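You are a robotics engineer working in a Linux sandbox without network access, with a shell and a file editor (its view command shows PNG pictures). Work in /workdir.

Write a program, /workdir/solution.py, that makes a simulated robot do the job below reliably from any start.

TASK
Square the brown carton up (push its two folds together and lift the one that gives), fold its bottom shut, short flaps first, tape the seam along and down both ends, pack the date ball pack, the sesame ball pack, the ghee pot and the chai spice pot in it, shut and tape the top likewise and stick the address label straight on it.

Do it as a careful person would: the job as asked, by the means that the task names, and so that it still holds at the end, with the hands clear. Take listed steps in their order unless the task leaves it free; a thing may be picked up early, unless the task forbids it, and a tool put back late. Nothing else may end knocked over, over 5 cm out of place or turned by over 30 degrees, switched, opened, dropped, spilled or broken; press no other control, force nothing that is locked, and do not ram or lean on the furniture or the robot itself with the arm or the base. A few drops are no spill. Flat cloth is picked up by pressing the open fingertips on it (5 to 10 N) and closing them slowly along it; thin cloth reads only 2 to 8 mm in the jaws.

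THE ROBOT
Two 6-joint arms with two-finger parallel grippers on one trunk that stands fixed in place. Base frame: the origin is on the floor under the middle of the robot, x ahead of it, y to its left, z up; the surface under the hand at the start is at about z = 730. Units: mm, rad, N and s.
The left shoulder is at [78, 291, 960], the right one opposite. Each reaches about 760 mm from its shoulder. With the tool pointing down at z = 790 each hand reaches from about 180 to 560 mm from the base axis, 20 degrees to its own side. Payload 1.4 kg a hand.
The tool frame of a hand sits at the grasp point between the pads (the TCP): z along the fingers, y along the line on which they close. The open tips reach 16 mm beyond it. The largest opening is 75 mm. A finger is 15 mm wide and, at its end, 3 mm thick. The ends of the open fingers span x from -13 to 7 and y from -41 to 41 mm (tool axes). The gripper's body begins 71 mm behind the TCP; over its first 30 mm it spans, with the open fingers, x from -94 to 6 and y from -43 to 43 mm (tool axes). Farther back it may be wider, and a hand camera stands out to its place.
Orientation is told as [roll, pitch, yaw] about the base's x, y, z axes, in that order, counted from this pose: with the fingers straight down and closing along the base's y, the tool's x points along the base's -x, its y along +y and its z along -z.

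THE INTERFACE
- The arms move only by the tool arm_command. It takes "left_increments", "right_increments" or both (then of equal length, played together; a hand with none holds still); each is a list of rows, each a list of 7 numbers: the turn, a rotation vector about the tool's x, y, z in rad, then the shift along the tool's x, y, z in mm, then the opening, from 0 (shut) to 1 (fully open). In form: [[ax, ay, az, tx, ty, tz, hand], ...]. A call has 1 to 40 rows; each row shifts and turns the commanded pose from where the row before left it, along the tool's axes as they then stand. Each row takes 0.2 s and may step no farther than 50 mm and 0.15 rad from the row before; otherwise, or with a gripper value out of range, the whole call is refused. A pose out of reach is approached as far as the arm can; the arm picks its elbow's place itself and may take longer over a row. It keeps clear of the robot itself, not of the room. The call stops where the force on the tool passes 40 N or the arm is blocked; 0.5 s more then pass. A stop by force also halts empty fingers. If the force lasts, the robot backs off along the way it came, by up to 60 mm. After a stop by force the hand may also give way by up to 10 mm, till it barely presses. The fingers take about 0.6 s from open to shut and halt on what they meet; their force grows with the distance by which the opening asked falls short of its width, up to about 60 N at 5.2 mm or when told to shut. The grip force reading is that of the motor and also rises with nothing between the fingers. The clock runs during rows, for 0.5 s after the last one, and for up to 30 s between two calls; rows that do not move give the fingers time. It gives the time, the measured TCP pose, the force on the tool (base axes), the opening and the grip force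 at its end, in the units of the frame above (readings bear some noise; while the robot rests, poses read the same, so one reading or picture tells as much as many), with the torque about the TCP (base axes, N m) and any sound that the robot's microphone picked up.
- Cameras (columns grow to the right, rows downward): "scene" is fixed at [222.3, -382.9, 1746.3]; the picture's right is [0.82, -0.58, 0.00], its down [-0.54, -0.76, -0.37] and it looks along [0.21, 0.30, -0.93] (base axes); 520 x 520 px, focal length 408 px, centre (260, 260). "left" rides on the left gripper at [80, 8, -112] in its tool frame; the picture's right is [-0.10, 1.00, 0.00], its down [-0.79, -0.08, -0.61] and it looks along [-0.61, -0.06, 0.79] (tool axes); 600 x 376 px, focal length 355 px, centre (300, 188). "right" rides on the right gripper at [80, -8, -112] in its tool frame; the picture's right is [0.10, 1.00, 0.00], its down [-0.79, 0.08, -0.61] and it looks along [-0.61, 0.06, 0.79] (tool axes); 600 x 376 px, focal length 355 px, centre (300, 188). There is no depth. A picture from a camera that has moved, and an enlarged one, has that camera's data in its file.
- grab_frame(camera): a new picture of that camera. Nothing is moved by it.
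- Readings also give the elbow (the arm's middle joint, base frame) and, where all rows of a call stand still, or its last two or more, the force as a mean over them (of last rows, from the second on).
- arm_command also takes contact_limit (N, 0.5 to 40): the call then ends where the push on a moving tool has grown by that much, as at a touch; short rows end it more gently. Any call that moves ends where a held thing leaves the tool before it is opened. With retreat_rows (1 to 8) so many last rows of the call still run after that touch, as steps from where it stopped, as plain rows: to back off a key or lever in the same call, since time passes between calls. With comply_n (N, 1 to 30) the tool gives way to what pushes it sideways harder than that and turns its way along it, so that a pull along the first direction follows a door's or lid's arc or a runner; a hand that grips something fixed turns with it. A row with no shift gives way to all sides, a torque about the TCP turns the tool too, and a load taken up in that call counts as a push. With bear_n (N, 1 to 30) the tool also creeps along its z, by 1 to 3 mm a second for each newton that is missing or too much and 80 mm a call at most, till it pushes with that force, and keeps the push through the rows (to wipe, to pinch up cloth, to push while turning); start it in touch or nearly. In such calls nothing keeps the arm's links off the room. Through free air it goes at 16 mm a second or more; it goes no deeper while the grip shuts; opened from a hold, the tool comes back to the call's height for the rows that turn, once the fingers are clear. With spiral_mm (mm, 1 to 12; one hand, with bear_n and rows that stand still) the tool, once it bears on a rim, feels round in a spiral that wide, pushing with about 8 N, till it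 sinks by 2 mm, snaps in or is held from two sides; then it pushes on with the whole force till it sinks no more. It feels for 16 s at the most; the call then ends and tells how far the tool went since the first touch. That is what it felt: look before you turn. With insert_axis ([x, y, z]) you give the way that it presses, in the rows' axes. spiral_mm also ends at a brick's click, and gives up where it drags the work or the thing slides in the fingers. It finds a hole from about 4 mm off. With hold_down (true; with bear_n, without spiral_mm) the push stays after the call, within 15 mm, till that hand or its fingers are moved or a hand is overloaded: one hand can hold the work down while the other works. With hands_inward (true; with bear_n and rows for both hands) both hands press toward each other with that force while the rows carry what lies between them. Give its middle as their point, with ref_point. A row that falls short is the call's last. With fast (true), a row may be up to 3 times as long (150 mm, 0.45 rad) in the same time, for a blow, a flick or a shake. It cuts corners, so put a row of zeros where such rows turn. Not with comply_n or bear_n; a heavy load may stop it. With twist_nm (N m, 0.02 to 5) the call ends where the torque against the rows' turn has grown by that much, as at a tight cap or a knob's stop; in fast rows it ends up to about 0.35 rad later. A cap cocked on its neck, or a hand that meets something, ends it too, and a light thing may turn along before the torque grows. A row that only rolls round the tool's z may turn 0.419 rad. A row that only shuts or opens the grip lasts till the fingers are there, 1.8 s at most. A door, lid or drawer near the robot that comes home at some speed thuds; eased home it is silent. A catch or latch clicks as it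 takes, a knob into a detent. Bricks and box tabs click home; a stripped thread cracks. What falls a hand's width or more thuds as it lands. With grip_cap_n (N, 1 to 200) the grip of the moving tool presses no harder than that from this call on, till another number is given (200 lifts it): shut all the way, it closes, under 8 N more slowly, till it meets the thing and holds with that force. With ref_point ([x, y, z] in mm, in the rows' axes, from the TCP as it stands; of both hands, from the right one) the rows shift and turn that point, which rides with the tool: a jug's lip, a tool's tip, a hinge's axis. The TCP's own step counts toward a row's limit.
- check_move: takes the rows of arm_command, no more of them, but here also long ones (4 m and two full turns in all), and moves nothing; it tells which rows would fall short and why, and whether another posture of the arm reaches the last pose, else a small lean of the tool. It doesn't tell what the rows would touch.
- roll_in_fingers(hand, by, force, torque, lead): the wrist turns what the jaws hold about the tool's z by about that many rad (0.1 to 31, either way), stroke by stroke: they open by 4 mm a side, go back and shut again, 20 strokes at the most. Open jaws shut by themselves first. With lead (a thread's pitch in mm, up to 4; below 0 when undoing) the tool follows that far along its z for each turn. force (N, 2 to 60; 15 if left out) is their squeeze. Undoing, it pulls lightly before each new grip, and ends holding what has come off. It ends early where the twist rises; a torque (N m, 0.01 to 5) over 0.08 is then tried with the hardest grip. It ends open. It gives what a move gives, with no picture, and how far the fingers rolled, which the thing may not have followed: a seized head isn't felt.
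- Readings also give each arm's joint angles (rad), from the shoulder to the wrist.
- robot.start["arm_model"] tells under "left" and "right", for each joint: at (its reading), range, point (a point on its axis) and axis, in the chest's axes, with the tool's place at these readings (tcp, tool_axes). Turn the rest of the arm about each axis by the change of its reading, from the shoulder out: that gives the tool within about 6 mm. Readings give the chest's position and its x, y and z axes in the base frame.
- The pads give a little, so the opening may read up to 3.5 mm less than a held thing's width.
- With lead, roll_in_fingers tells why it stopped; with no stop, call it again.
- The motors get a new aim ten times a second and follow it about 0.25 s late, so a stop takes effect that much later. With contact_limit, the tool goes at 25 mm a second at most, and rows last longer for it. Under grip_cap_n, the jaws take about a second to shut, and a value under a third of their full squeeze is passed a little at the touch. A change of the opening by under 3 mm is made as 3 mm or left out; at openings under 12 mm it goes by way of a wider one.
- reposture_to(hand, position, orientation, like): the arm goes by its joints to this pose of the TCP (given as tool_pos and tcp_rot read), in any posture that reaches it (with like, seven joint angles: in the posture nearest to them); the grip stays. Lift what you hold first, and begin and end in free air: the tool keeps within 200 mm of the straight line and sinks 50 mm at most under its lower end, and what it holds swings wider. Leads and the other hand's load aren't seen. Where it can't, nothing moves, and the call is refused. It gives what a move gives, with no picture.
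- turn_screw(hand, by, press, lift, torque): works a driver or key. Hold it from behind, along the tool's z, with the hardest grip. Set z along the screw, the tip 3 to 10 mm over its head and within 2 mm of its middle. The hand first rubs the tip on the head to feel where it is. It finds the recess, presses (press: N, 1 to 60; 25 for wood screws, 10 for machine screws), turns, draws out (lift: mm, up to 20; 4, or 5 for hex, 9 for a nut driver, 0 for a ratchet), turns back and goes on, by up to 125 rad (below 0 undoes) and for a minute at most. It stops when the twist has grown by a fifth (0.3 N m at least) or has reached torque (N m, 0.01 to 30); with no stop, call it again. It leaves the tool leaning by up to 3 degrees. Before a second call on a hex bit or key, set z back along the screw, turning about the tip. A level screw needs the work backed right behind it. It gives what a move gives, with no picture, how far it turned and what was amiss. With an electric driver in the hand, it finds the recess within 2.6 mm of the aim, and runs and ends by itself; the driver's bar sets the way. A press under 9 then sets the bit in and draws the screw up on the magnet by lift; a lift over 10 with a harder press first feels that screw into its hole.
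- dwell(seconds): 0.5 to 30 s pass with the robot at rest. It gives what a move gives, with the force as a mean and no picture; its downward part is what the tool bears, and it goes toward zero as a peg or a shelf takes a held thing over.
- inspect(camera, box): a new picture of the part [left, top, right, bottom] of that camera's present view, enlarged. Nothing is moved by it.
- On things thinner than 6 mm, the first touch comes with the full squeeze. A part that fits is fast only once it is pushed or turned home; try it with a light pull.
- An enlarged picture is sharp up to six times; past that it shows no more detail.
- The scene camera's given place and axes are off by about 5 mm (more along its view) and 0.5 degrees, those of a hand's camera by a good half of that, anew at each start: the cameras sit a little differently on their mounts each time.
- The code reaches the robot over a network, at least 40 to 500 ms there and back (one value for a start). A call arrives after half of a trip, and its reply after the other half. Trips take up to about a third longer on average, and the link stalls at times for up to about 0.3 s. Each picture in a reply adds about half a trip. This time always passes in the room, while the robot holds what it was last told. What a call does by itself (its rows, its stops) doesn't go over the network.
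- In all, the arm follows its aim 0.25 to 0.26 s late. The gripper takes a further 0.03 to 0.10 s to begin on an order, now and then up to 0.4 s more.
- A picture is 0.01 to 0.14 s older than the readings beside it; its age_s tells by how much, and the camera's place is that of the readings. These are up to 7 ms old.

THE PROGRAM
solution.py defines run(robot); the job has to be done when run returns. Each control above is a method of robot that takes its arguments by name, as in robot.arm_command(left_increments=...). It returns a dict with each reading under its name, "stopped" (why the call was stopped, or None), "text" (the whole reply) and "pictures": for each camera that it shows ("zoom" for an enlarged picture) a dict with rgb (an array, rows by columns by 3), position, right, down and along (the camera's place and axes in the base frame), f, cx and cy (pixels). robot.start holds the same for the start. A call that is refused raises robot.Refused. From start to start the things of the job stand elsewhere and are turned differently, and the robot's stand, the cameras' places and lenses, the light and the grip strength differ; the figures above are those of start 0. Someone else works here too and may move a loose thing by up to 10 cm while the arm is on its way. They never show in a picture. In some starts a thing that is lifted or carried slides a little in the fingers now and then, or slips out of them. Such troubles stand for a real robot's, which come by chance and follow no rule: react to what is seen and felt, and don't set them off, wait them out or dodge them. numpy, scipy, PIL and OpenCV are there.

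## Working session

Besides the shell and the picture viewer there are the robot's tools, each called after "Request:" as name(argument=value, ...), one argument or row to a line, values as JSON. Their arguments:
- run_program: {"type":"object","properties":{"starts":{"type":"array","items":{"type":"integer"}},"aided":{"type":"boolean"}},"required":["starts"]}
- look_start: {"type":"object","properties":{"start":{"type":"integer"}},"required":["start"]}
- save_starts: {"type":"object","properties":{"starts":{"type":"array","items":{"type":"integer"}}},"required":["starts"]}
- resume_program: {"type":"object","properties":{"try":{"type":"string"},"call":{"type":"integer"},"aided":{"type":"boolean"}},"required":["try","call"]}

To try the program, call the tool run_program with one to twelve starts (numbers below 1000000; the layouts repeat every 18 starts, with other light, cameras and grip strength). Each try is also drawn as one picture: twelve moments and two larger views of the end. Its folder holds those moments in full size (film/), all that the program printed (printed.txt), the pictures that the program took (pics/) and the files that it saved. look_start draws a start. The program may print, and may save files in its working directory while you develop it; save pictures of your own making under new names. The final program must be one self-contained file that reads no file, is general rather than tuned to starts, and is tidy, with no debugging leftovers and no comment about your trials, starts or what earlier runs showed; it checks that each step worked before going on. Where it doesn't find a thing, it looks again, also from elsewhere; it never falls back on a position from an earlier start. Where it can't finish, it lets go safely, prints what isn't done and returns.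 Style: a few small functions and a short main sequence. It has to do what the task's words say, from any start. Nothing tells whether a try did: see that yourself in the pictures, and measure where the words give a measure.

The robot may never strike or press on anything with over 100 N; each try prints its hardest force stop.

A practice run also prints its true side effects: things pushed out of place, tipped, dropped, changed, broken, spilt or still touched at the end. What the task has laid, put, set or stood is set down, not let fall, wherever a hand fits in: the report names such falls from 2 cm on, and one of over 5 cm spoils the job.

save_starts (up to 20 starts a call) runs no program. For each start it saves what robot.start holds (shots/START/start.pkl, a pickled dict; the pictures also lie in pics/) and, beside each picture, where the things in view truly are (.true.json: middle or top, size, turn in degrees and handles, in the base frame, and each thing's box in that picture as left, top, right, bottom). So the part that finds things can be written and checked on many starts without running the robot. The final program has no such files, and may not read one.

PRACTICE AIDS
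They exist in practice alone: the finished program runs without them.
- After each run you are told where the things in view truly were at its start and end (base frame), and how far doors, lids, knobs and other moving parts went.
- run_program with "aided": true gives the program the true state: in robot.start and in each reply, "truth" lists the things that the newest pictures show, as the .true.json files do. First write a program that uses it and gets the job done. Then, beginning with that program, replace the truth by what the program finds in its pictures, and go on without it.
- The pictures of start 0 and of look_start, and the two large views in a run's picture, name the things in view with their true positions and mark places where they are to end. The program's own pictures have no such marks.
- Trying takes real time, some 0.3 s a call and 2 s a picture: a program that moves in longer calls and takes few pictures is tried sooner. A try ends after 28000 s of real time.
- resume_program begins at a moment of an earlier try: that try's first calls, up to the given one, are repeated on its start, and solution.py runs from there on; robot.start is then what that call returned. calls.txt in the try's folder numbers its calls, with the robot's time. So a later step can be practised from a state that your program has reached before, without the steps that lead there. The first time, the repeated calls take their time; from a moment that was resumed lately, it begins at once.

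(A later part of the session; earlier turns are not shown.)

```bash
cd /workdir && cat src/d_bot.py && cat src/k_main.py && cat src/z_dev.py
```

```text
# ---------------------------------------------------------------- motion

class Bot:
    """Both arms, the cameras, and what is known of the room."""

    def __init__(self, robot):
        self.robot, self.scene, self.scene_error = robot, robot.start['pictures']['scene'], np.zeros(6)
        self.arms = self.left, self.right = Arm('left', robot.start), Arm('right', robot.start)
        self.room = {'table': box((500, 0, TABLE - 100), (900, 2000, 200)), 'stand': box((0, 0, 790), (320, 920, 200)),
                     'guard': box((0, 0, 760), (352, 920, 200)),
                     'wall': box((500, max(440, self.left.goal[0][1] + 60) + 100, 1000), (1500, 200, 1000))}
        self.gains = {camera: white_balance(picture) for camera, picture in robot.start['pictures'].items()}
        self.things, self.heard, self.tries = {}, [], 0

    @property
    def carton(self):
        return self.things['carton']

    def boxes(self, *but):
        return [b for name, b in self.room.items() if name not in but] \
            + [b for name, thing in self.things.items() if name not in but for b in thing.boxes()]

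    def other(self, arm):
        other = self.right if arm is self.left else self.left
        return other.room(*other.goal, other.force)

    def move(self, plans, step=25, **options):
        """Play waypoints (p, R, force, grip; what is left out stays) on one or both arms. False if stopped."""
        rows = {arm: [] for arm in plans}
        if not plans:
            return True
        for ways in zip(*plans.values()):
            ends = [(way.get('p', arm.goal[0]), way.get('R', arm.goal[1]), way.get('force', arm.force) * np.ones(3))
                    for arm, way in zip(plans, ways)]
            count = max(row_count(arm, end, step) for arm, end in zip(plans, ends))
            for arm, way, end in zip(plans, ways, ends):
                arm.grip = way.get('grip', arm.grip)
                rows[arm] += make_rows(arm, end, count)
            for arm in plans:
                rows[arm] += [[0] * 6 + [arm.grip]] * (max(map(len, rows.values())) - len(rows[arm]))
        for i in range(0, len(rows[arm]), 40):
            try:
                reply = self.robot.arm_command(**{arm.hand + '_increments': rows[arm][i:i + 40] for arm in plans}, **options)
            except self.robot.Refused as refusal:
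                for arm in plans:
                    arm.restart()
                    self.command_anew(arm)
                raise Failed(refusal)
            if not self.heed(reply, plans):
                return False
        return True

    def heed(self, reply, moved):
        """Take in a reply. A stop slackens both arms, so one that only held still takes its load up again."""
        self.heard += re.findall(r'\b(rip|snap)\b', reply['text'])
        short, slipped = reply['stopped'] or 'out of reach' in reply['text'], None
        if "robot's body" in reply['text']:
            self.room['guard'][1][0] = min(self.room['guard'][1][0] + 3, 195)
        for arm in self.arms:
            arm.read(reply)
            if arm.load and (arm.opening < 10 or arm in moved and 'left the tool' in reply['text']):
                slipped = self.note_release(arm)
            if short and arm in moved:
                arm.restart()
            if reply['stopped'] or short and arm in moved:
                self.command_anew(arm)
        if slipped:
            raise Failed(f'the {slipped.name} has slipped from the fingers')
        if reply['stopped']:
            self.move({arm: [{}] for arm in self.arms if arm not in moved}, 12)
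        return not short

    def command_anew(self, arm):
        """A move cut short leaves the robot's command at a pose that it does not tell; give it a known one."""
        p, R = arm.command = arm.aim(*arm.pose(), np.zeros(3))
        try:
            arm.read(self.robot.reposture_to(hand=arm.hand, position=p.tolist(), like=np.insert(arm.q, 2, 0).tolist(),
                                             orientation=Rotation.from_matrix(R @ DOWN).as_euler('xyz').tolist()))
        except self.robot.Refused:
            arm.command = arm.reading

    def note_release(self, arm):
        """What the hand held now lies under it."""
        thing, (at, turn), (tcp, R) = arm.load, arm.grasp, arm.tool()
        axes = R @ turn.T
        thing.pose = np.r_[(tcp - axes @ at)[:2], thing.pose[2], heading(axes[:, 0])]
        self.things[thing.name] = thing
        arm.empty()
        return thing

    def go(self, arm, step=25, **way):
        return self.move({arm: [way]}, step)

    def jaws(self, arm, opening, force=200):
        """Open or shut, and wait till the fingers stand still."""
        for _ in range(6):
            before = arm.opening
            self.move({arm: [dict(grip=opening / 75), {}]}, grip_cap_n=force)
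            if abs(arm.opening - before) < .6:
                break

    def settle(self, *arms, times=2):
        """Work off what the soft joints lag behind their goal."""
        for _ in range(times):
            for arm in arms:
                arm.correct()
            self.move({arm: [{}] for arm in arms})

    def follow(self, plans, within=3.5, step=8, most=28):
        """Go through waypoints one at a time, making up for the load. A hand that bears on something does so less after a stop."""
        for ways in zip(*plans.values()):
            for _ in range(4):
                moved = self.move({arm: [way] for arm, way in zip(plans, ways)}, step)
                lag = max([arm.correct(way.get('bear', np.zeros(3))) for arm, way in zip(plans, ways)]) if moved else np.inf
                if lag < within:
                    break
                if not moved:
                    ways = [dict(way, force=.82 * way['force']) if 'bear' in way else way for way in ways]
            if lag > most:
                raise HeldUp('a hand is held up')

    def relax(self, *arms):
        for arm in arms:
            arm.trim = np.zeros(6)
        self.move({arm: [dict(force=0)] for arm in arms}, 12)

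    def travel(self, arm, p, R, grip=None):
        """Go through free air, around everything known."""
        arm.trim, arm.force = np.zeros(6), np.zeros(3)
        arm.grip = arm.grip if grip is None else grip
        for berth in (25, 60, 100):
            if self.move({arm: route(arm, p, R, self.boxes(), self.other(arm) + [0, 0, 0, berth])}, 40):
                return
        raise HeldUp(f'the {arm.hand} arm is held up')

    def start(self, plans):
        """Bring each arm to the first of its waypoints."""
        for arm, (way, *_) in plans.items():
            self.travel(arm, way['p'], way['R'], way.get('grip'))
        self.settle(*plans)

    def park(self, *arms):
        """Swing outward, clear of the table and of the scene camera's view."""
        for arm in arms or self.arms:
            arm.use(TIP)
            turn = Rz(6 if arm.side > 0 else -112)
            p = shoulder(arm.side) + turn @ [245, 0, 10]
            if norm(p - arm.goal[0]) > 10:
                self.travel(arm, p, turn @ DOWN)

    def scene_camera(self, picture):
        return picture['position'] + self.scene_error[:3], rot(self.scene_error[3:]) @ camera_axes(picture)

    def balls(self):
        return np.vstack([arm.balls(*arm.pose(), arm.opening / 75) for arm in self.arms])

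    def hand_view(self, arm):
        picture = self.robot.grab_frame(camera=arm.hand)['pictures'][arm.hand]
        return View(picture, *arm.camera(*arm.tool()), self.gains[arm.hand], self.balls())

    def scene_view(self, points, around=0, covered=()):
        """The part of the scene camera's view that holds these points and so many mm around them."""
        whole = View(self.scene, *self.scene_camera(self.scene))
        pixels, size = whole.project(points), len(whole.free)
        side = np.clip(np.ptp(pixels, axis=0).max() + 2 * around * whole.scale(points.mean(0)), size / 6, size)
        corner = np.clip((pixels.min(0) + pixels.max(0) - side) / 2, 0, size - side)
        picture = self.robot.inspect(camera='scene', box=np.int32([*corner, *(corner + side)]).tolist())['pictures']['zoom']
        return View(picture, *self.scene_camera(picture), self.gains['scene'], self.balls(), covered)


def row_count(arm, end, step):
    p, R = arm.aim(*end)
    return int(max(norm(p - arm.command[0]) / step, norm(end[0] - arm.goal[0]) / step,
                   norm(rotvec(arm.command[1].T @ R)) / .12)) + 1


def make_rows(arm, end, count):
    """Increments that take the arm evenly from its goal and force to new ones."""
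    (p0, R0), f0, (p1, R1, f1) = arm.goal, arm.force, end
    aim = arm.aim(p0, R0, f0)
    shift, turn, rows = arm.command[0] - aim[0], rotvec(arm.command[1] @ aim[1].T), []
    for k in np.arange(1, count + 1) / count:
        p, R = arm.aim(p0 + k * (p1 - p0), R0 @ rot(k * rotvec(R0.T @ R1)), f0 + k * (f1 - f0))
        p, R = p + (1 - k) * shift, rot((1 - k) * turn) @ R
        last, axes = arm.command
        parts = int(max(norm(p - last) / 48, norm(rotvec(axes.T @ R)) / .145)) + 1
        part = rotvec(axes.T @ R) / parts
        rows += [[*part, *(axes @ rot(i * part)).T @ (p - last) / parts, arm.grip] for i in range(parts)]
        arm.command = p, R
    arm.goal, arm.force = (p1, R1), f1
    return np.array(rows).tolist()


# ---------------------------------------------------------------- the job

def attempt(bot, what, step):
    """Do a step, over again if its checks fail. False if it cannot be done."""
    for bot.tries in range(6):
        try:
            if bot.tries:
                withdraw(bot)
            step(bot)
            return True
        except Failed as trouble:
            print(f'Trouble while trying to {what}: {trouble}')
    with contextlib.suppress(Failed):
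        withdraw(bot)
    return False


STEPS = (
    ('find the things', survey),
    ('make room beside the carton', clear_gun),
    ('square the carton up', square),
    ('lay the tape gun ready', turn_gun),
    ('find room for the carton', choose_spots),
    ('lay the carton ready', lay_ready),
    ('crease the left short flap', lambda bot: crease_short_flap(bot, 1)),
    ('crease the right short flap', lambda bot: crease_short_flap(bot, -1)),
    ('stand the carton bottom up', stand),
    ('fold the bottom shut', fold_shut),
    ('tape the bottom', tape_seam),
    ('turn the carton over', turn_over),
    ('pack the date ball pack', lambda bot: pack(bot, 'date ball pack')),
    ('pack the sesame ball pack', lambda bot: pack(bot, 'sesame ball pack')),
    ('draw the packs clear of the flaps', pull_packs),
    ('pack the ghee pot', lambda bot: pack(bot, 'ghee pot')),
    ('pack the chai spice pot', lambda bot: pack(bot, 'chai spice pot')),
    ('fold the top shut', fold_shut),
    ('tape the top', tape_seam),
    ('put the tape gun back', lambda bot: move_gun(bot, bot.gun_home)),
    ('stick the label on', stick_label),
    ('get the label straight', check_label),
)


def run(robot):
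    bot = Bot(robot)
    for done, (what, step) in enumerate(STEPS):
        if not attempt(bot, what, step):
            print('Not done:', '; '.join(what for what, _ in STEPS[done:]))
            return
    print('The carton is packed, taped and labelled.')


# ================================================================ development harness
import sys, types, pickle, time, traceback, glob, json
from PIL import Image
np.set_printoptions(precision=1, suppress=True, linewidth=200)
DRY, VERBOSE, MOST_TRIES = False, 1, 4
LOG = {'m': 9, 's': 999}
import builtins


def print(*a, loud=False):
    if DRY or loud: builtins.print(*a)
    if not DRY:
        with open('log.txt', 'a') as f: builtins.print(*a, file=f)


class Proxy:
    def __init__(s, robot):
        s.robot, s.start, s.n, s.Refused, s.truth, s.last = robot, robot.start, 0, robot.Refused, robot.start.get('truth'), robot.start
        s.known = {t['name']: t for t in s.truth or []}

    def __getattr__(s, name):
        def call(**k):
            try:
                r = getattr(s.robot, name)(**k); s.n += 1
            except s.Refused as e:
                s.n += 1; print('  !!', s.n, 'REFUSED', name, str(e)[:150]); raise
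            if r.get('pictures'):
                s.truth = r.get('truth'); s.known.update({t['name']: t for t in s.truth or []})
            if name in ('arm_command', 'reposture_to'):
                s.last = r
                for l in r['text'].split('\n'):
                    if l and not l.startswith(('clock', 'left_', 'right_', 'chest', 'left joints', 'right joints', 'stops so far')) and not re.fullmatch('heard: [ripsna, ]*', l.strip()):
                        print('  !!', s.n, l[:150])
            return r
        return call


def register():
    m = types.ModuleType('sol'); m.__dict__.update(globals()); sys.modules['sol'] = m
    mine = Bot.__module__
    for v in list(globals().values()):
        if isinstance(v, type) and v.__module__ == mine: v.__module__ = 'sol'


def keep(bot, k):
    d = {k: v for k, v in bot.__dict__.items() if k not in ('robot', 'views')}
    pickle.dump((d, bot.robot.n, int(str(k).split('_')[0])), open(f'ck{k}.pkl', 'wb'))


def restore(robot, f):
    bot = Bot.__new__(Bot); d, n, k = pickle.load(open('/workdir/runs/' + f, 'rb'))
    bot.__dict__.update(d); bot.robot = Proxy(robot); bot.robot.n = n
    return bot, k


def told(R):
    z = R[:, 2]; return f'tilt {np.degrees(np.arccos(-z[2])):.0f} az {heading(z):.0f} yaw {np.degrees(Rotation.from_matrix(R @ DOWN).as_euler("xyz")[2]):.0f}'


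def show(bot, *arms, tag=''):
    for a in arms:
        p, R = a.pose(); print('   ', bot.robot.n, tag, a.hand[0], p, 'e', p - a.goal[0], np.degrees(rotvec(R @ a.goal[1].T)), 'F', a.felt(), 'o', a.opening)


def report(arm, ways):
    for w in ways:
        print('   ', arm.hand[0], w['p'], told(w['R']), f"m {arm.margin(w['p'], w['R'], w.get('force', np.zeros(3))):.2f} s {arm.slack(**w):.0f}")


def marked(bot, v):
    im = np.ascontiguousarray(v.picture['rgb']).copy()
    for a in bot.arms:
        tcp, R = a.tool()
        for s in (1, -1):
            P = tcp + np.array([(x, s * (a.opening / 2 + y), z) for x, y, z in ((5, 7, -8), (3, 3, 16), (-9, 3, 16), (-32, 7, -8))]) @ R.T
            if ((P - v.position) @ v.axes[:, 2]).min() > 20: cv2.polylines(im, [np.int32(v.project(P) * 16)], False, (0, 255, 255), 1, cv2.LINE_AA, 4)
    return im


def peek(bot, name=None, P=None, size=520):
    if DRY: return
    P = np.array(P if P is not None else bot.carton.centre + 30 * EZ if 'carton' in bot.things else (450, -150, 800), float)
    v = View(bot.scene, *bot.scene_camera(bot.scene)); (x, y), k = v.project(P), size / 2 * v.scale(P)
    p = bot.robot.inspect(camera='scene', box=[int(max(0, x - k)), int(max(0, y - k)), int(min(520, x + k)), int(min(520, y + k))])['pictures']['zoom']
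    if name: Image.fromarray(marked(bot, View(p, *bot.scene_camera(p)))).save(name + '.png')
    state(bot, name or '')


def handpic(bot, arm, name):
    if not DRY: Image.fromarray(marked(bot, bot.hand_view(arm))).save(name + '.png')


def true_carton(bot):
    c = bot.carton; T = {t['name'][13:]: t for t in bot.robot.truth or [] if t['name'].startswith('brown carton')}
    A, B, F = [], [], []
    for w, (kind, side) in dict(front=(1, -1), back=(1, 1), left=(0, -1), right=(0, 1)).items():
        for e, end in dict(bottom=-1, top=1).items():
            t = T.get(f'{w} {e} flap')
            if t: A.append(np.eye(3)[kind] * side * WALLS[kind] + end * HINGES[kind] * EZ); B.append(t['pivot']); F.append((A[-1], t['now']))
        t = T.get(f'{w} wall' if w != 'front' else '')
        if t: A.append(np.eye(3)[kind] * side * WALLS[kind]); B.append(t['centre'])
    if len(A) < 4 or np.linalg.svd(np.array(A) - np.mean(A, 0))[1][1] < 20: return
    A, B = np.array(A), np.array(B); best = None
    for m in (1, -1):
        R, res = Rotation.align_vectors(B - B.mean(0), (A - A.mean(0)) * [m, 1, 1])
        res += .01 * norm(B.mean(0) - R.apply(A.mean(0) * [m, 1, 1]) - c.centre)
        if best is None or res < best[0] - 1e-6: best = res, R.as_matrix(), m
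    res, R, m = best; centre = B.mean(0) - R @ (A.mean(0) * [m, 1, 1])
    S = np.diag(np.sign(np.diag(R.T @ c.axes))); S[1, 1] = S[0, 0] * S[2, 2]; angles = {}
    for a, now in F:
        v = S @ (a * [m, 1, 1]); kind = int(v[1] != 0); angles[int(np.sign(v[2])), kind, int(np.sign(v[kind]))] = now
    return centre, R @ S, angles, T.get('left wall', T.get('right wall', {})).get('now')


def state(bot, tag=''):
    if DRY or not bot.robot.truth or 'carton' not in bot.things: return
    if not isinstance(bot.carton, Carton):
        print('  T', bot.robot.n, tag, [(t['name'][13:17], t.get('now', (t.get('centre'), t.get('yaw')))) for t in bot.robot.truth if t['name'] in ('brown carton', 'brown carton left wall')]); return
    x = true_carton(bot)
    if not x: return
    centre, R, A, wall = x; c = bot.carton
    f = lambda e: ' '.join(f'{A[e, k, s]:.0f}' if (e, k, s) in A else '?' for k in (0, 1) for s in (1, -1))
    o = f'  T {bot.robot.n} {tag} c{np.round(centre).astype(int)} d{np.round((centre - c.centre) @ Rz(c.pose[3])).astype(int)} r{np.round(np.degrees(rotvec(R @ c.axes.T))).astype(int)} w{wall} up[{f(1)}] dn[{f(-1)}]'
    for t in bot.robot.truth:
        if t['name'].endswith(('pack', 'pot', 'address label')) and 'centre' in t:
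            p = (np.array(t['centre']) - centre) @ R
            if abs(p[0]) < 130 and abs(p[1]) < 90 and abs(p[2]) < 100:
                o += f"\n       {t['name'][:5]} {np.round(p).astype(int)} y{round((t['yaw'] - heading(R[:, 0]) + 45) % 90 - 45)} t{t['tilt']}"
    print(o)


def wrap(name, owner=None):
    def deco(f):
        old = getattr(owner, name) if owner else globals()[name]
        new = functools.wraps(old)(lambda *a, **k: f(old, *a, **k))
        setattr(owner, name, new) if owner else globals().__setitem__(name, new)
    return deco


@wrap('glance')
def _(old, bot, shapes, arms, reach, turn):
    if DRY:
        bot.things[shapes[0].name] = DRYPICK(shapes); bot.views = []; return True
    before = shapes[0].pose; LOG['fits'] = []; r = old(bot, shapes, arms, reach, turn)
    fits = LOG['fits'][:len(shapes)]; k = int(np.argmax([f[1] * (1.06 if i == 0 else 1) for i, f in enumerate(fits)])); pose, score, sure = fits[k]; thing = shapes[k]
    if r and thing.pose is not pose: pose, score, sure = LOG['fits'][-1]
    o = f'  see {bot.robot.n} {thing.name[:6]} sure {sure:.1f} {np.round(pose).astype(int)} moved {np.round(pose - before).astype(int)}'
    if len(shapes) > 1: o += f" best {k} {getattr(thing, 'angle', '')} of {[round(float(f[1])) for f in LOG['fits']]}"
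    t = [t for t in bot.robot.known.values() if t['name'] in (thing.name, 'address ' + thing.name, 'order ' + thing.name) and 'centre' in t]
    if t and thing.name != 'leaflet': o += f" true-seen {np.round(t[0]['centre'] - pose[:3]).astype(int)} {(t[0]['yaw'] - pose[3] + 45) % 90 - 45:.0f}"
    if VERBOSE > 0 or not r: print(o + ('' if r else ' NOT FOUND'))
    if thing.name == 'carton' and VERBOSE > 0: state(bot)
    tiles = []
    pickle.dump(([(cv2.imencode('.jpg', v.picture['rgb'], [1, 97])[1], {k: v.picture[k] for k in ('f', 'cx', 'cy')}, v.position, v.axes, v.gain, cv2.imencode('.png', v.free)[1]) for v in bot.views], thing, pose, bot.robot.truth), open(f'see{bot.robot.n}.pkl', 'wb'))
    for v in bot.views:
        im = np.ascontiguousarray(v.picture['rgb']).copy(); im[v.free == 0] //= 2
        for corners, _ in thing.faces:
            P = corners @ Rz(pose[3]).T + pose[:3]
            if ((P - v.position) @ v.axes[:, 2]).min() > 20: cv2.polylines(im, [np.int32(v.project(P) * 16)], True, (0, 255, 0), 1, cv2.LINE_AA, 4)
        tiles.append(cv2.resize(im, (int(im.shape[1] * 400 / im.shape[0]), 400), interpolation=cv2.INTER_AREA))
    Image.fromarray(np.hstack(tiles)).save(f"fit{bot.robot.n}.jpg", quality=88)
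    return r


def DRYPICK(shapes):
    return shapes[0]


@wrap('fit')
def _(old, views, thing, reach, turn):
    if DRY: return thing.pose, -abs(thing.angle - 88), 2
    LOG.setdefault('fits', []).append(old(views, thing, reach, turn))
    return LOG['fits'][-1]


@wrap('adjust')
def _(old, bot, prints, matches):
    r = old(bot, prints, matches); print('  cal', [len(m) for m in matches.values()], f'rms {r:.2f}')
    for a in bot.arms: print('     ', np.degrees(a.errors[:6]), a.errors[6:9], np.degrees(a.errors[9:11]))
    return r


@wrap('move', Bot)
def _(old, bot, plans, *a, **k):
    for arm, ways in plans.items():
        for w in ways:
            if 'R' in w and 'p' in w:
                m = float(arm.margin(w['p'], w['R'], w.get('force', arm.force) * np.ones(3)))
                if m < LOG['m']: LOG['m'], LOG['mw'] = m, arm.hand[0] + str(np.round(w['p']).astype(int))
                if 'boxes' in w:
                    s = float(arm.slack(**dict(w, force=w.get('force', arm.force) * np.ones(3))))
                    if s < LOG['s']: LOG['s'], LOG['sw'] = s, arm.hand[0] + str(np.round(w['p']).astype(int))
    r = old(bot, plans, *a, **k)
    if VERBOSE > 1: show(bot, *plans)
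    return r


@wrap('route')
def _(old, arm, p, R, boxes, others):
    ways = old(arm, p, R, boxes, others); at, turn = (np.array([w[k] for w in ways]) for k in 'pR'); balls = arm.balls(at, turn)
    g = np.minimum(gaps(balls, boxes).min(-1), gaps(balls, (), others).min(-1) + 25)[:-1]
    if len(g) and g.min() < LOG.get('g', 999): LOG['g'], LOG['gw'] = g.min(), arm.hand[0] + str(np.round(at[g.argmin()]).astype(int))
    return ways


class Halt(Exception):
    pass


def steps(robot, first=0, last=99, ck=None, pics=True, before=None):
    register()
    bot, first = restore(robot, ck) if ck else (Bot(Proxy(robot)), first)
    LOG['n'] = lambda: bot
    if before: before(bot)
    for k, (name, step) in list(enumerate(STEPS))[first:last + 1]:
        keep(bot, k); LOG.update(m=9, s=999, g=999, mw='', sw='', gw=''); t, n = time.process_time(), bot.robot.n

        def logged(bot):
            if bot.tries: keep(bot, f'{k}_{bot.tries}')
            try:
                step(bot)
            except Failed as e:
                print(f'  FAILED #{k} @{bot.robot.n}', e, [f'{f.name}:{f.lineno}' for f in traceback.extract_tb(e.__traceback__) if f.name not in ('<lambda>', '_')][1:], loud=True)
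                show(bot, *bot.arms); peek(bot, f'f{bot.robot.n}')
                if bot.tries >= MOST_TRIES - 1: raise Halt
                raise
        try:
            ok = attempt(bot, name, logged)
        except Halt:
            ok = False
        except Exception:
            print(traceback.format_exc()[-700:], loud=True); ok = False
        flag = '<<<' if LOG['m'] < .03 or LOG['s'] < -6 or LOG['g'] < 3 else ''
        if VERBOSE >= 0 or flag or not ok:
            print(f"#{k} {name} @{n} t{bot.robot.last.get('clock', 0):.0f} cpu {time.process_time() - t:.0f} m {LOG['m']:.2f}{LOG['mw'] * int(LOG['m'] < .06)} s {LOG['s']:.0f}{LOG['sw'] * int(LOG['s'] < 0)} g {LOG['g']:.0f}{LOG['gw'] * int(LOG['g'] < 10)} {flag}",
                  *([f'rips {bot.heard.count("rip")} snaps {bot.heard.count("snap")}'] if name.startswith('tape') else []))
        if pics and ok and k != 4: peek(bot, f's{k}')
        if not ok: break
    else:
        keep(bot, k + 1); print('END', k + 1, '@', bot.robot.n, loud=True)
    return bot


@wrap('read_flaps')
def _(old, bot, kind, *angles):
    if DRY:
        bot.park(); return {s: bot.carton.angles[1, kind, s] for s in (1, -1)}
    r = old(bot, kind, *angles); print('  flaps', kind, r); return r


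@wrap('find_label')
def _(old, bot):
    r = old(bot); print('  label turn', round(r, 1)); return r


@wrap('heed', Bot)
def _(old, bot, reply, moved):
    r = old(bot, reply, moved); h = re.findall(r'\b(rip|snap)\b', reply['text'])
    if h and not DRY:
        c = bot.carton; p = (bot.right.pose()[0] - c.centre) @ c.axes - HALF_HEIGHT * EZ
        LOG['tape'] = LOG.get('tape', '') + f" {''.join(x[0] for x in h).upper()}{p[0]:.0f},{p[2]:.0f}"
    return r


@wrap('heed', Bot)
def _(old, bot, reply, moved):
    rows = []
    for a in bot.arms:
        q = np.delete(reply[a.hand + '_joint angles'], 2); d = solve(a.side, *a.command) - q; p = a.command[0] - reply[a.hand + '_tool_pos']
        if (norm(d) > .15 or reply['stopped']) and not DRY:
            with open('blk.txt', 'a') as f: builtins.print(bot.robot.n, a.hand[0], int(a in moved), int('blocked' in (reply['stopped'] or '')), *np.round(d, 3), *np.round(p), file=f)
    return old(bot, reply, moved)


@wrap('set_down')
def _(old, *a):
    if LOG.get('tape'): print('  tape', LOG.pop('tape'))
    return old(*a)


@wrap('jaws', Bot)
def _(old, bot, arm, opening, force=200):
    old(bot, arm, opening, force)
    if opening == 0 and not DRY: print(f'  grip {bot.robot.n} {arm.opening:.1f} {told(arm.goal[1])} e', arm.pose()[0] - arm.goal[0])


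@wrap('park', Bot)
def _(old, bot, *arms):
    old(bot, *arms)
    for a in arms or bot.arms:
        d = solve(a.side, *a.command) - a.q
        if not DRY and not a.load and abs(d * STIFFNESS / FRICTION).max() > 4.5: print('  !! drift', bot.robot.n, a.hand, np.round(d * STIFFNESS / FRICTION, 1))
```

```bash
cd /workdir && cat src/e_look.py && cat src/c_things.py && sed -n 150,190p runs/109_start273/log.txt
```

```text
# ---------------------------------------------------------------- looking

def viewpoints(bot, arm, marks, normals, count):
    """Poses as unlike each other as can be, from which the hand's camera sees some of the marks."""
    rng = np.random.default_rng(bot.tries)
    p, R = rng.uniform((220, -600, 850), (560, 350, 1060), (24000, 3)), rng.choice(TURNS, 24000)
    at, axes = arm.camera(p - R @ arm.point, R)
    rays = marks - at[:, None]
    x, y, z = np.moveaxis(rays @ axes, -1, 0)
    seen = (abs(x) < .7 * z) & (-.42 * z < y) & (y < abs(x) * .5 - .2 * z) & (z < 620) & (dot(unit(rays), normals) < -.5)
    good = (seen.sum(1) >= 5) & (arm.margin(p, R) > .15)
    good[good] = arm.slack(R[good], p[good], bot.boxes(), others=bot.other(arm) + [0, 0, 0, 25]) > 30
    if not good.any():
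        raise Failed(f'the {arm.hand} camera cannot be brought to see')
    p, R, seen = p[good], R[good], seen[good]
    traits = np.column_stack([solve(arm.side, p - R @ arm.point, R) * [2, 2, 2, 1, 1, .6], seen @ marks / seen.sum(1)[:, None] / 300])
    chosen = [seen.sum(1).argmax()]
    while len(chosen) < count:
        chosen.append((cdist(traits, traits[chosen]).min(1) * np.minimum(seen.sum(1), 12) ** .3).argmax())
    tour = [chosen.pop(0)]
    while chosen:
        tour.append(chosen.pop(cdist(traits[tour[-1:], :6], traits[chosen, :6]).argmin()))
    return zip(p[tour], R[tour])


def glance(bot, shapes, arms, reach, turn):
    """Fit the shapes that a thing may have, the likeliest first, to new pictures, with the arms where they are. True if it is found."""
    name = shapes[0].name
    covered = [] if 'carton' in name else [b for other in {'leaflet', 'label', 'carton'} & set(bot.things) - {name} for b in bot.things[other].boxes()]
    bot.views = [bot.scene_view(np.vstack([shape.corners() for shape in shapes]), np.max(reach) + 15, covered), *map(bot.hand_view, arms)]
    fits = [(*fit(bot.views, shape, reach, turn or shape.turn), shape) for shape in shapes]
    pose, score, sure, shape = max(fits, key=lambda found: found[1] * (1.06 if found is fits[0] else 1))
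    if norm(pose[:3] - shape.centre) > 25:
        unmoved = fit(bot.views, shape, 14, min(shape.turn, 6))
        if unmoved[1] > .8 * score and unmoved[2] > sure:
            pose, score, sure = unmoved
        elif arms and sure < 1.25:
            return False
    if sure > 1:
        shape.pose, bot.things[name] = pose, shape
    return sure > 1


def locate(bot, *shapes, arms=(), reach=110, turn=None):
    """Find a thing near where it was; else with the arms out of the way; else with a hand's camera, further off."""
    thing, wide = shapes[0], np.maximum(reach, 190)
    if glance(bot, shapes, arms, reach, turn):
        return bot.things[thing.name]
    bot.park()
    if glance(bot, shapes, (), wide, turn):
        return bot.things[thing.name]
    arm = bot.left if thing.centre[1] > -100 else bot.right
    marks = thing.centre + np.column_stack([*grid(*[np.linspace(-100, 100, 5)] * 2), np.zeros(25)])
    for p, R in viewpoints(bot, arm, marks, EZ, 5):
        bot.travel(arm, p, R, 1)
        if glance(bot, shapes, [arm], wide, turn):
            return bot.things[thing.name]
    raise Failed(f'the {thing.name} is not to be seen')


def approach(bot, thing, plan):
    """Bring the hands to the start of a plan, made anew whenever the thing turns out to have been moved."""
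    confirmed = False
    for tries in range(4):
        plans, before = plan(), thing.pose
        bot.start(plans)
        there = glance(bot, [thing], plans, 110, None) or confirmed
        if not there:
            bot.park()
            locate(bot, thing)
        turn = Rz((thing.pose[3] - before[3] + 90) % 180 - 90)
        confirmed = norm(thing.centre - before[:3]) < 15 and turn[0, 0] > .99
        for way in itertools.chain(*plans.values()):
            way['p'], way['R'] = thing.centre + turn @ (way['p'] - before[:3]), turn @ way['R']
        within_reach = all(arm.margin(way['p'], way['R']) > .02 for arm, ways in plans.items() for way in ways)
        if there and confirmed and (within_reach or tries > 1):
            bot.move({arm: ways[:1] for arm, ways in plans.items()})
            return plans
    raise Failed(f'the {thing.name} does not stay in its place')


def read_flaps(bot, kind, *angles):
    """Look at which of these angles the two upper flaps of a kind stand; in doubt, at the one that is expected."""
    bot.park()
    carton = locate(bot, bot.carton)

    def score(flap, angle):
        judges = (Judge(bot.views, [plate_face(carton.plate(*flap, a))], carton.plates({flap: a}), carton.pose, 3)
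                  for a in range(angle - 5, angle + 5, 3))
        return max((judge.evidence(carton.pose[None]) - .06).sum() for judge in judges) + (2 + bot.tries) * (angle == carton.angles[flap])
    for flap in (1, kind, 1), (1, kind, -1):
        carton.angles[flap] = max(angles, key=functools.partial(score, flap))
    return {side: carton.angles[1, kind, side] for side in (1, -1)}


# ---------------------------------------------------------------- calibration

def lens_rays(view, pixels):
    return np.concatenate([(pixels - view.middle) / view.f, np.ones_like(pixels[..., :1])], -1)


class Print:
    """A printed flat face as the scene camera saw it, to be found again by the hands' cameras."""

    def __init__(self, view, corners):
        self.view, self.centre, self.corners = view, corners.mean(0), corners
        a, b = corners[0] - corners[3], corners[0] - corners[1]
        self.normal = unit(np.cross(a, b))
        self.normal *= np.sign(self.normal @ (view.position - self.centre))
        pitch = min(max(norm(a), norm(b)) / 220, 1)
        x, y = np.meshgrid(*(np.arange(-norm(side) / 2 - 90, norm(side) / 2 + 90, pitch) for side in (a, b)))
        self.points = self.centre + x[..., None] * unit(a) + y[..., None] * unit(b)
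        inside = (abs(x) < norm(a) / 2 - 6 * pitch) & (abs(y) < norm(b) / 2 - 6 * pitch)
        self.image, free = self.flatten(view)
        mask = cv2.erode(free, np.ones((21, 21))) * inside
        self.keys = cv2.SIFT_create().detectAndCompute(self.image, mask)
        corners = cv2.goodFeaturesToTrack(self.image, 80, .02, 14, mask=mask)
        self.spots = np.zeros((0, 2), int) if corners is None else corners[:, 0].astype(int)

    def flatten(self, view):
        return view.sample(cv2.cvtColor(view.picture['rgb'], cv2.COLOR_RGB2GRAY), self.points), view.sample(view.free, self.points)

    def match(self, view):
        """Rays of the scene camera and of this view to the same spots of the print; None if it is not in view."""
        image, free = self.flatten(view)
        keys = cv2.SIFT_create().detectAndCompute(image, free)
        if min(len(keys[0]), len(self.keys[0])) < 8:
            return None
        pairs = np.float32([(self.keys[0][a.queryIdx].pt, keys[0][a.trainIdx].pt) for a, b in
                            cv2.BFMatcher().knnMatch(self.keys[1], keys[1], 2) if a.distance < .85 * b.distance])
        warp, agree = cv2.findHomography(pairs[:, 0], pairs[:, 1], cv2.RANSAC, 3) if len(pairs) >= 8 else (None, None)
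        if warp is None or agree.sum() < 7:
            return None
        pixels = cv2.warpPerspective(np.float32(view.project(self.points)), warp, image.shape[::-1], borderValue=(-9, -9),
                                     flags=cv2.INTER_LINEAR | cv2.WARP_INVERSE_MAP)
        image = cv2.remap(cv2.cvtColor(view.picture['rgb'], cv2.COLOR_RGB2GRAY), pixels, None, cv2.INTER_CUBIC)
        mine, its = (blur(np.log(np.float32(i) + 8), 1.3) - blur(np.log(np.float32(i) + 8), 5) for i in (self.image, image))
        pairs = []
        for x, y in self.spots:
            alike = cv2.matchTemplate(its[y - 19:y + 20, x - 19:x + 20], mine[y - 13:y + 14, x - 13:x + 14], cv2.TM_CCOEFF_NORMED)
            _, best, _, (i, j) = cv2.minMaxLoc(alike)
            if best > .8 and 0 < i < 12 and 0 < j < 12:
                dx, dy = ((c - a) / (4 * b - 2 * a - 2 * c + 1e-9) for a, b, c in (alike[j, i - 1:i + 2], alike[j - 1:j + 2, i]))
                at = (x + i - 6 + dx, y + j - 6 + dy)
                pairs.append((self.view.project(self.points[y, x]), [cv2.getRectSubPix(c, (1, 1), at)[0, 0] for c in cv2.split(pixels)]))
        pairs = np.float32(pairs)
        agree = cv2.findHomography(pairs[:, 0], pairs[:, 1], cv2.RANSAC, 1)[1] if len(pairs) >= 10 else None
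        if agree is None or agree.sum() < 10:
            return None
        pairs = pairs[agree[:, 0] > 0]
        pairs = pairs[np.linspace(0, len(pairs) - 1, 12).astype(int)]
        return lens_rays(self.view, pairs[:, 0]), lens_rays(view, pairs[:, 1])


ARM_SPREAD = np.r_[[.05] * 6, [12] * 3, [.017] * 2, [3] * 3, [.007] * 3]
SCENE_SPREAD = np.r_[[6] * 3, [.01] * 3]
LEAFLET_SPREAD = 15, .03, .005


def adjust(bot, prints, matches):
    """Fit the errors of both arms and of the scene camera to the matches. Returns the typical miss in pixels."""
    spread = np.r_[SCENE_SPREAD, ARM_SPREAD, ARM_SPREAD, LEAFLET_SPREAD]

    def misses(x):
        bot.scene_error, bot.left.errors, bot.right.errors, sheet = np.split(x * spread, (6, 23, 40))
        eye, axes = bot.scene_camera(bot.scene)
        centres, normals = np.array([(p.centre, p.normal) for p in prints]).transpose(1, 0, 2)
        centres[0] += sheet[0] * EX
        normals[0] = rot([0, sheet[2], sheet[1]]) @ normals[0]
        found = []
        for arm in bot.arms:
            q, k, far, near = map(np.array, zip(*matches[arm]))
            rays = far @ axes.T
            points = eye + rays * (dot(centres[k] - eye, normals[k])[:, None] / dot(rays, normals[k, None]))[..., None]
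            at, turn = arm.camera(*arm.tool(q))
            local = (points - at[:, None]) @ turn
            found.append(355 * (local / local[..., 2:] - near)[..., :2].reshape(len(q), -1))
        return np.sqrt((np.vstack(found) ** 2).mean(1, keepdims=True)), np.vstack(found)

    x = np.zeros(len(spread))
    for doubt in (60, 15, 4, 1.5, 1.5):
        weights = .5 / (1 + (misses(x)[0] / doubt) ** 2)
        x = least_squares(lambda x: np.append(weights * misses(x)[1], x), x, max_nfev=4).x
    return np.median(misses(x)[0])


def calibrate(bot):
    """Show the leaflet, the label and the packs to the hands' cameras, and work out where the hands truly are."""
    tops = [bot.things[name].corners()[-4:] for name in ('leaflet', 'label', *GOODS[:2])]
    prints = [Print(bot.scene_view(corners, 30), corners) for corners in tops]
    marks = [(p.centre + a * (p.corners[0] - p.corners[3]) + b * (p.corners[0] - p.corners[1]), p.normal) for p in prints
             for a in np.linspace(-.36, .36, 5) for b in (np.linspace(-.36, .33, 4) if p is prints[0] else [0])]
    matches = {arm: [] for arm in bot.arms}
    for arm in bot.arms:
        arm.grip = 0
        for p, R in viewpoints(bot, arm, *map(np.array, zip(*marks)), 14):
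            bot.travel(arm, p, R)
            view = bot.hand_view(arm)
            matches[arm] += [(arm.q, k, *rays) for k, rays in enumerate(p.match(view) for p in prints) if rays]
        bot.park(arm)
    if min(map(len, matches.values())) < 6 or adjust(bot, prints, matches) > 2:
        raise Failed('the cameras do not agree')
    for arm in bot.arms:
        arm.goal = arm.pose()


GOODS = 'date ball pack', 'sesame ball pack', 'ghee pot', 'chai spice pot'


def survey(bot):
    """Find everything roughly, calibrate on it, and then find it closely."""
    bot.room.update(low=box((600, 0, 780), (760, 1400, 90)), high=box((760, -330, 870), (400, 560, 280)))
    bot.park()
    for thing in (leaflet(), address_label(), ball_pack(GOODS[0], 'purple'), ball_pack(GOODS[1], 'orange')):
        locate(bot, thing, reach=(300, 500))
    del bot.room['high']
    bot.room['low'] = box((600, 0, 760), (800, 1400, 60))
    calibrate(bot)
    for thing in bot.things.values():
        locate(bot, thing, reach=28, turn=5)
    packs = np.mean([bot.things[name].centre[:2] for name in GOODS[:2]], 0)
    for thing, near, reach in ((flat_carton(), (420, -230), 190), (tape_gun(), (420, -550), 190), (order_board(), packs, 110),
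                               (pot(GOODS[2], 'cream', 42, .07), packs, 230), (pot(GOODS[3], 'green', 38, .04), packs, 230)):
        thing.pose[:2] = near
        locate(bot, thing, reach=reach)
    del bot.room['low']
    bot.gun_home = bot.things['tape gun'].pose


# ---------------------------------------------------------------- the things

TABLE = 730
WALLS = (112, 76.5)          # from the carton's middle to its end walls and to its long walls
HINGES = (48, 52)            # and to the creases of its short and its long flaps
FLAP = 74
SHORT, LONG = 0, 1
FLAPS = list(itertools.product((1, -1), (SHORT, LONG), (1, -1)))             # end, kind, side
FLAT = 2                     # the angle between the flat carton's walls
HALF_HEIGHT = 54             # of the shut carton


class Thing:
    """A loose thing: the boxes that it fills and the faces that it is known by, in its own frame."""

    def __init__(self, name, z, solids, faces, turn=30, mass=0, heavy=(0, 0, 0)):
        self.name, self.solids, self.faces, self.turn = name, solids, faces, turn
        self.pose, self.mass, self.heavy = np.array([500, -130, z, 0.]), mass, np.array(heavy, float)

    @property
    def centre(self):
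        return self.pose[:3]

    @property
    def axes(self):
        return Rz(self.pose[3])

    @property
    def size(self):
        return 2 * self.solids[0][1]

    def boxes(self):
        return placed(self.solids, self.pose)

    def corners(self):
        return np.vstack([corners for corners, _ in self.faces]) @ Rz(self.pose[3]).T + self.centre

    def balls(self):
        found = []
        for centre, half, _ in self.solids:
            r = min(*half, 18)
            found += [(*(centre + p), r + 2) for p in grid(*(np.linspace(r - h, h - r, int((h - r) / 15 + 1.9)) for h in half)).T]
        return np.array(found)


class Carton(Thing):
    """The squared carton. Its axes run along it, across it and toward the end that is being shut; its walls meet at `angle`."""

    name, turn = 'carton', 30

    def __init__(self, spot, stance, angle, angles, contents=()):
        self.stance, self.angle, self.angles, self.contents = stance, angle, dict(angles), list(contents)
        low = min(corners[:, 2].min() for corners, _ in self.faces) - 2.5 * abs(stance[2, 1])
        self.pose = np.array([*spot[:2], TABLE - low, spot[-1]])

    def like(self, **changes):
        return Carton(**dict(spot=self.pose, stance=self.stance, angle=self.angle, angles=self.angles, contents=self.contents) | changes)

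    @property
    def axes(self):
        return Rz(self.pose[3]) @ self.stance

    @property
    def solids(self):
        return self.plates()

    @property
    def faces(self):
        return [plate_face(plate) for plate in self.solids]

    def at(self, *local):
        return self.centre + self.axes @ np.array(local, float)

    def flap(self, kind, side, angle, end=1, axes=None):
        """From the middle to a flap's crease, the way the flap points, and its outward normal."""
        x, y, z = (self.axes if axes is None else axes).T
        middle, out = side * np.array([(x, arc(self.angle - 90, x, y)), (arc(self.angle, x, y), y)][kind])
        return WALLS[kind] * middle + HINGES[kind] * end * z, arc(angle, end * z, -out), arc(angle, out, end * z)

    def plate(self, end, kind, side, angle):
        crease, along, normal = self.flap(kind, side, angle, end, self.stance)
        return box(crease + FLAP / 2 * along, (FLAP, (146, 218)[kind], 4), frame(along, normal))

    def plates(self, angles=()):
        walls = []
        for kind, side in itertools.product((SHORT, LONG), (1, -1)):
            crease, up, out = self.flap(kind, side, 0, 1, self.stance)
            walls.append(box(crease - HINGES[kind] * up, (2 * HINGES[kind], 2 * WALLS[1 - kind], 4), frame(up, out)))
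        return walls + [self.plate(*flap, angle) for flap, angle in {**self.angles, **dict(angles)}.items()]

    def boxes(self, angles=()):
        return placed(self.contents + self.plates(angles), self.pose)


def plate_face(plate):
    centre, half, R = plate
    return rectangle(centre, half[0] * R[:, 0], half[1] * R[:, 1]), None


class Tube(Thing):
    """The carton as it lies, opened by an angle. Its x runs toward the top flaps, its y toward the fold that stays on the table."""

    def __init__(self, angle):
        folds = np.cumsum([(0, 186, -8), -222 * EY, 152 * arc(angle, -EY, EZ) + 3 * EZ, 222 * EY], 0)
        solids = [box((a + b) / 2, (249, norm(b - a) - 3, 4), frame(EX, np.cross(EX, unit(b - a)))) for a, b in zip(folds, np.roll(folds, 1, 0))]
        faces = [plate_face((centre, half * [k, 1, 1], R)) for centre, half, R in solids for k in (1, .4)]
        super().__init__('carton', TABLE + 10, solids, faces, 40)
        self.angle = angle


def flat_carton():
    carton = Tube(FLAT)
    slots = [rectangle((87.5 * side, 35, 0), 37 * EX, 3 * EY) for side in (1, -1)]
    carton.faces = [(face, None) for face in (rectangle(0 * EZ, 125 * EX, 182.5 * EY), rectangle(0 * EZ, 50 * EX, 186 * EY), *slots, *slots)]
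    carton.solids = [box((0, 0, -5), (249, 372, 10))]
    return carton


def ball_pack(name, tint):
    solids = [box((0, 0, 0), (135, 42, 38))]
    return Thing(name, TABLE + 31, solids, solid_faces(solids, tint) + [(rectangle(19 * EZ, 64.5 * EX, 18.5 * EY), None)], 90, .09)


def pot(name, tint, height, mass):
    return Thing(name, TABLE + 12 + height / 2, [box((0, 0, 0), (50, 50, height))], [(disc(height / 2 * EZ, 24), tint)], 0, mass)


def tape_gun():
    """Its x runs from the handle to the roller, its y toward the roll."""
    solids = [box((-90, -16.5, 2), (126, 21, 33)), box((35, 8, 0), (106, 106, 50)), box((112, -32, 0), (60, 40, 50))]
    discs = [(disc((35.5, 8.5, 24), 55), None), (disc((35.5, 8.5, 24), 38), 'red'), (disc((141.5, -51, 25), 12), None)]
    return Thing('tape gun', TABLE + 29, solids, solid_faces(solids[:1], 'red') + discs, 50, .5, (20, 0, 0))


def address_label():
    """It lies on its feeder, and its end toward -x overhangs."""
    feeder, label = box((30.5, 0, -39), (109, 118, 72)), box((0, 0, -1), (114, 76, 2))
    return Thing('label', TABLE + 75, [feeder, label], solid_faces([feeder], 'slate') + [(rectangle(0 * EZ, 57 * EX, 38 * EY), 'white')], 45)


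def leaflet():
    up, back = Ry(30)[:, 2], Ry(30)[:, 0]
    return Thing('leaflet', TABLE, [box(152 * up + 10 * back, (20, 420, 304), Ry(30))], [(rectangle(152 * up, 210 * EY, 152 * up), 'white')], 15)


def order_board():
    solids = [box((0, 0, 0), (170, 270, 12))]
    return Thing('board', TABLE + 6, solids, solid_faces(solids), 90)
       sesam [ 27 -31 -26] y-2 t0
       ghee  [-4 31 12] y-23 t3
       chai  [ -4 -31  12] y32 t0
  see 960 carton sure 1.8 [ 425 -191  782  135] moved [-2  0  0  1]
  flaps 1 {1: 48, -1: 48}
#17 fold the top shut @818 t1730 cpu 39 m 0.09 s -2r[ 372 -163  840] g 21 
  see 962 carton sure 1.6 [ 425 -191  782  135] moved [0 0 0 0]
  see 969 carton sure 1.7 [ 426 -192  782  135] moved [ 0 -1  0  0]
  T 969  c[ 428 -197  782] d[-5  2  0] r[0 0 0] w87.5 up[88 93 ? ?] dn[90 ? 90 90]
       date  [ 30  25 -26] y3 t3
       sesam [ 27 -32 -27] y-3 t0
       ghee  [-5 31 12] y-23 t3
       chai  [ -4 -32  12] y31 t0
  see 982 carton sure 1.8 [ 430 -194  782  129] moved [-2 -4  0  4]
  see 987 tape g sure 2.1 [ 293 -538  759   20] moved [-1  1  0  0]
  grip 994 21.8 tilt 14 az 20 yaw -160 e [-0.4  0.3 -1.3]
  see 1001 carton sure 1.5 [ 430 -194  782  130] moved [0 0 0 1]
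  T 1001  c[ 431 -195  782] d[-2  0  0] r[1 0 0] w87.5 up[88 93 53 42] dn[90 ? ? 90]
       date  [ 29  27 -26] y2 t3
       sesam [ 27 -31 -26] y-3 t0
       ghee  [-5 32 12] y-24 t3
       chai  [ -4 -30  12] y31 t0
  FAILED #18 @1103 the tape was not heard to run all the way ['tape_seam:1744']
    1103  l [306.3 323.  970.8] e [ 2.6 -2.6  0.8] [-0.2  0.2  0.1] F [-0.   0.4 -0.9] o 0.0
    1103  r [ -30.3 -531.3  970.7] e [ 1.5 -4.1  0.7] [ 0.3 -0.   0.2] F [-0.2  0.  -0.8] o 51.8
Trouble while trying to tape the top: the tape was not heard to run all the way
  see 1109 carton sure 2.0 [ 422 -205  782  125] moved [ -8 -12   0  -5]
  see 1114 tape g sure 2.3 [ 301 -538  759   16] moved [ 0  5  0 -4]
  grip 1125 21.8 tilt 14 az 16 yaw -164 e [ 0.9 -0.4  0.1]
  see 1132 carton sure 2.0 [ 422 -204  782  125] moved [-1  0  0  0]
  T 1132  c[ 425 -206  782] d[-3 -2  0] r[0 0 1] w87.4 up[89 93 53 53] dn[90 ? ? 90]
       date  [ 30  25 -26] y2 t3
       sesam [ 27 -32 -26] y-3 t0
       ghee  [-5 30 12] y-24 t3
       chai  [ -4 -31  12] y31 t0
  tape  R-126,-48 R-127,-31 R-126,-9 R-102,8 R-82,8 R-43,8 R-19,9 RR16,8 R34,8 RR73,8 RR98,9 R125,-15 R125,-31 R125,-51 S220,-6
#18 tape the top @961 t2154 cpu 28 m 0.12 s 4 g 20  rips 17 snaps 1
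  see 1220 tape g sure 1.9 [ 300 -536  759   14] moved [-2  1  0 -1]
  grip 1225 21.8 tilt 45 az 14 yaw 14 e [ 0.2  0.2 -0. ]
  !! 1235 right hand out of reach, approached as far as the arm can: row 1 (row 1: the arm can't take that pose from this posture; short by 0.0 mm and 0.07 rad)
  see 1240 tape g sure 1.5 [ 373 -562  759  -18] moved [ 2 -1  0 -1]
```

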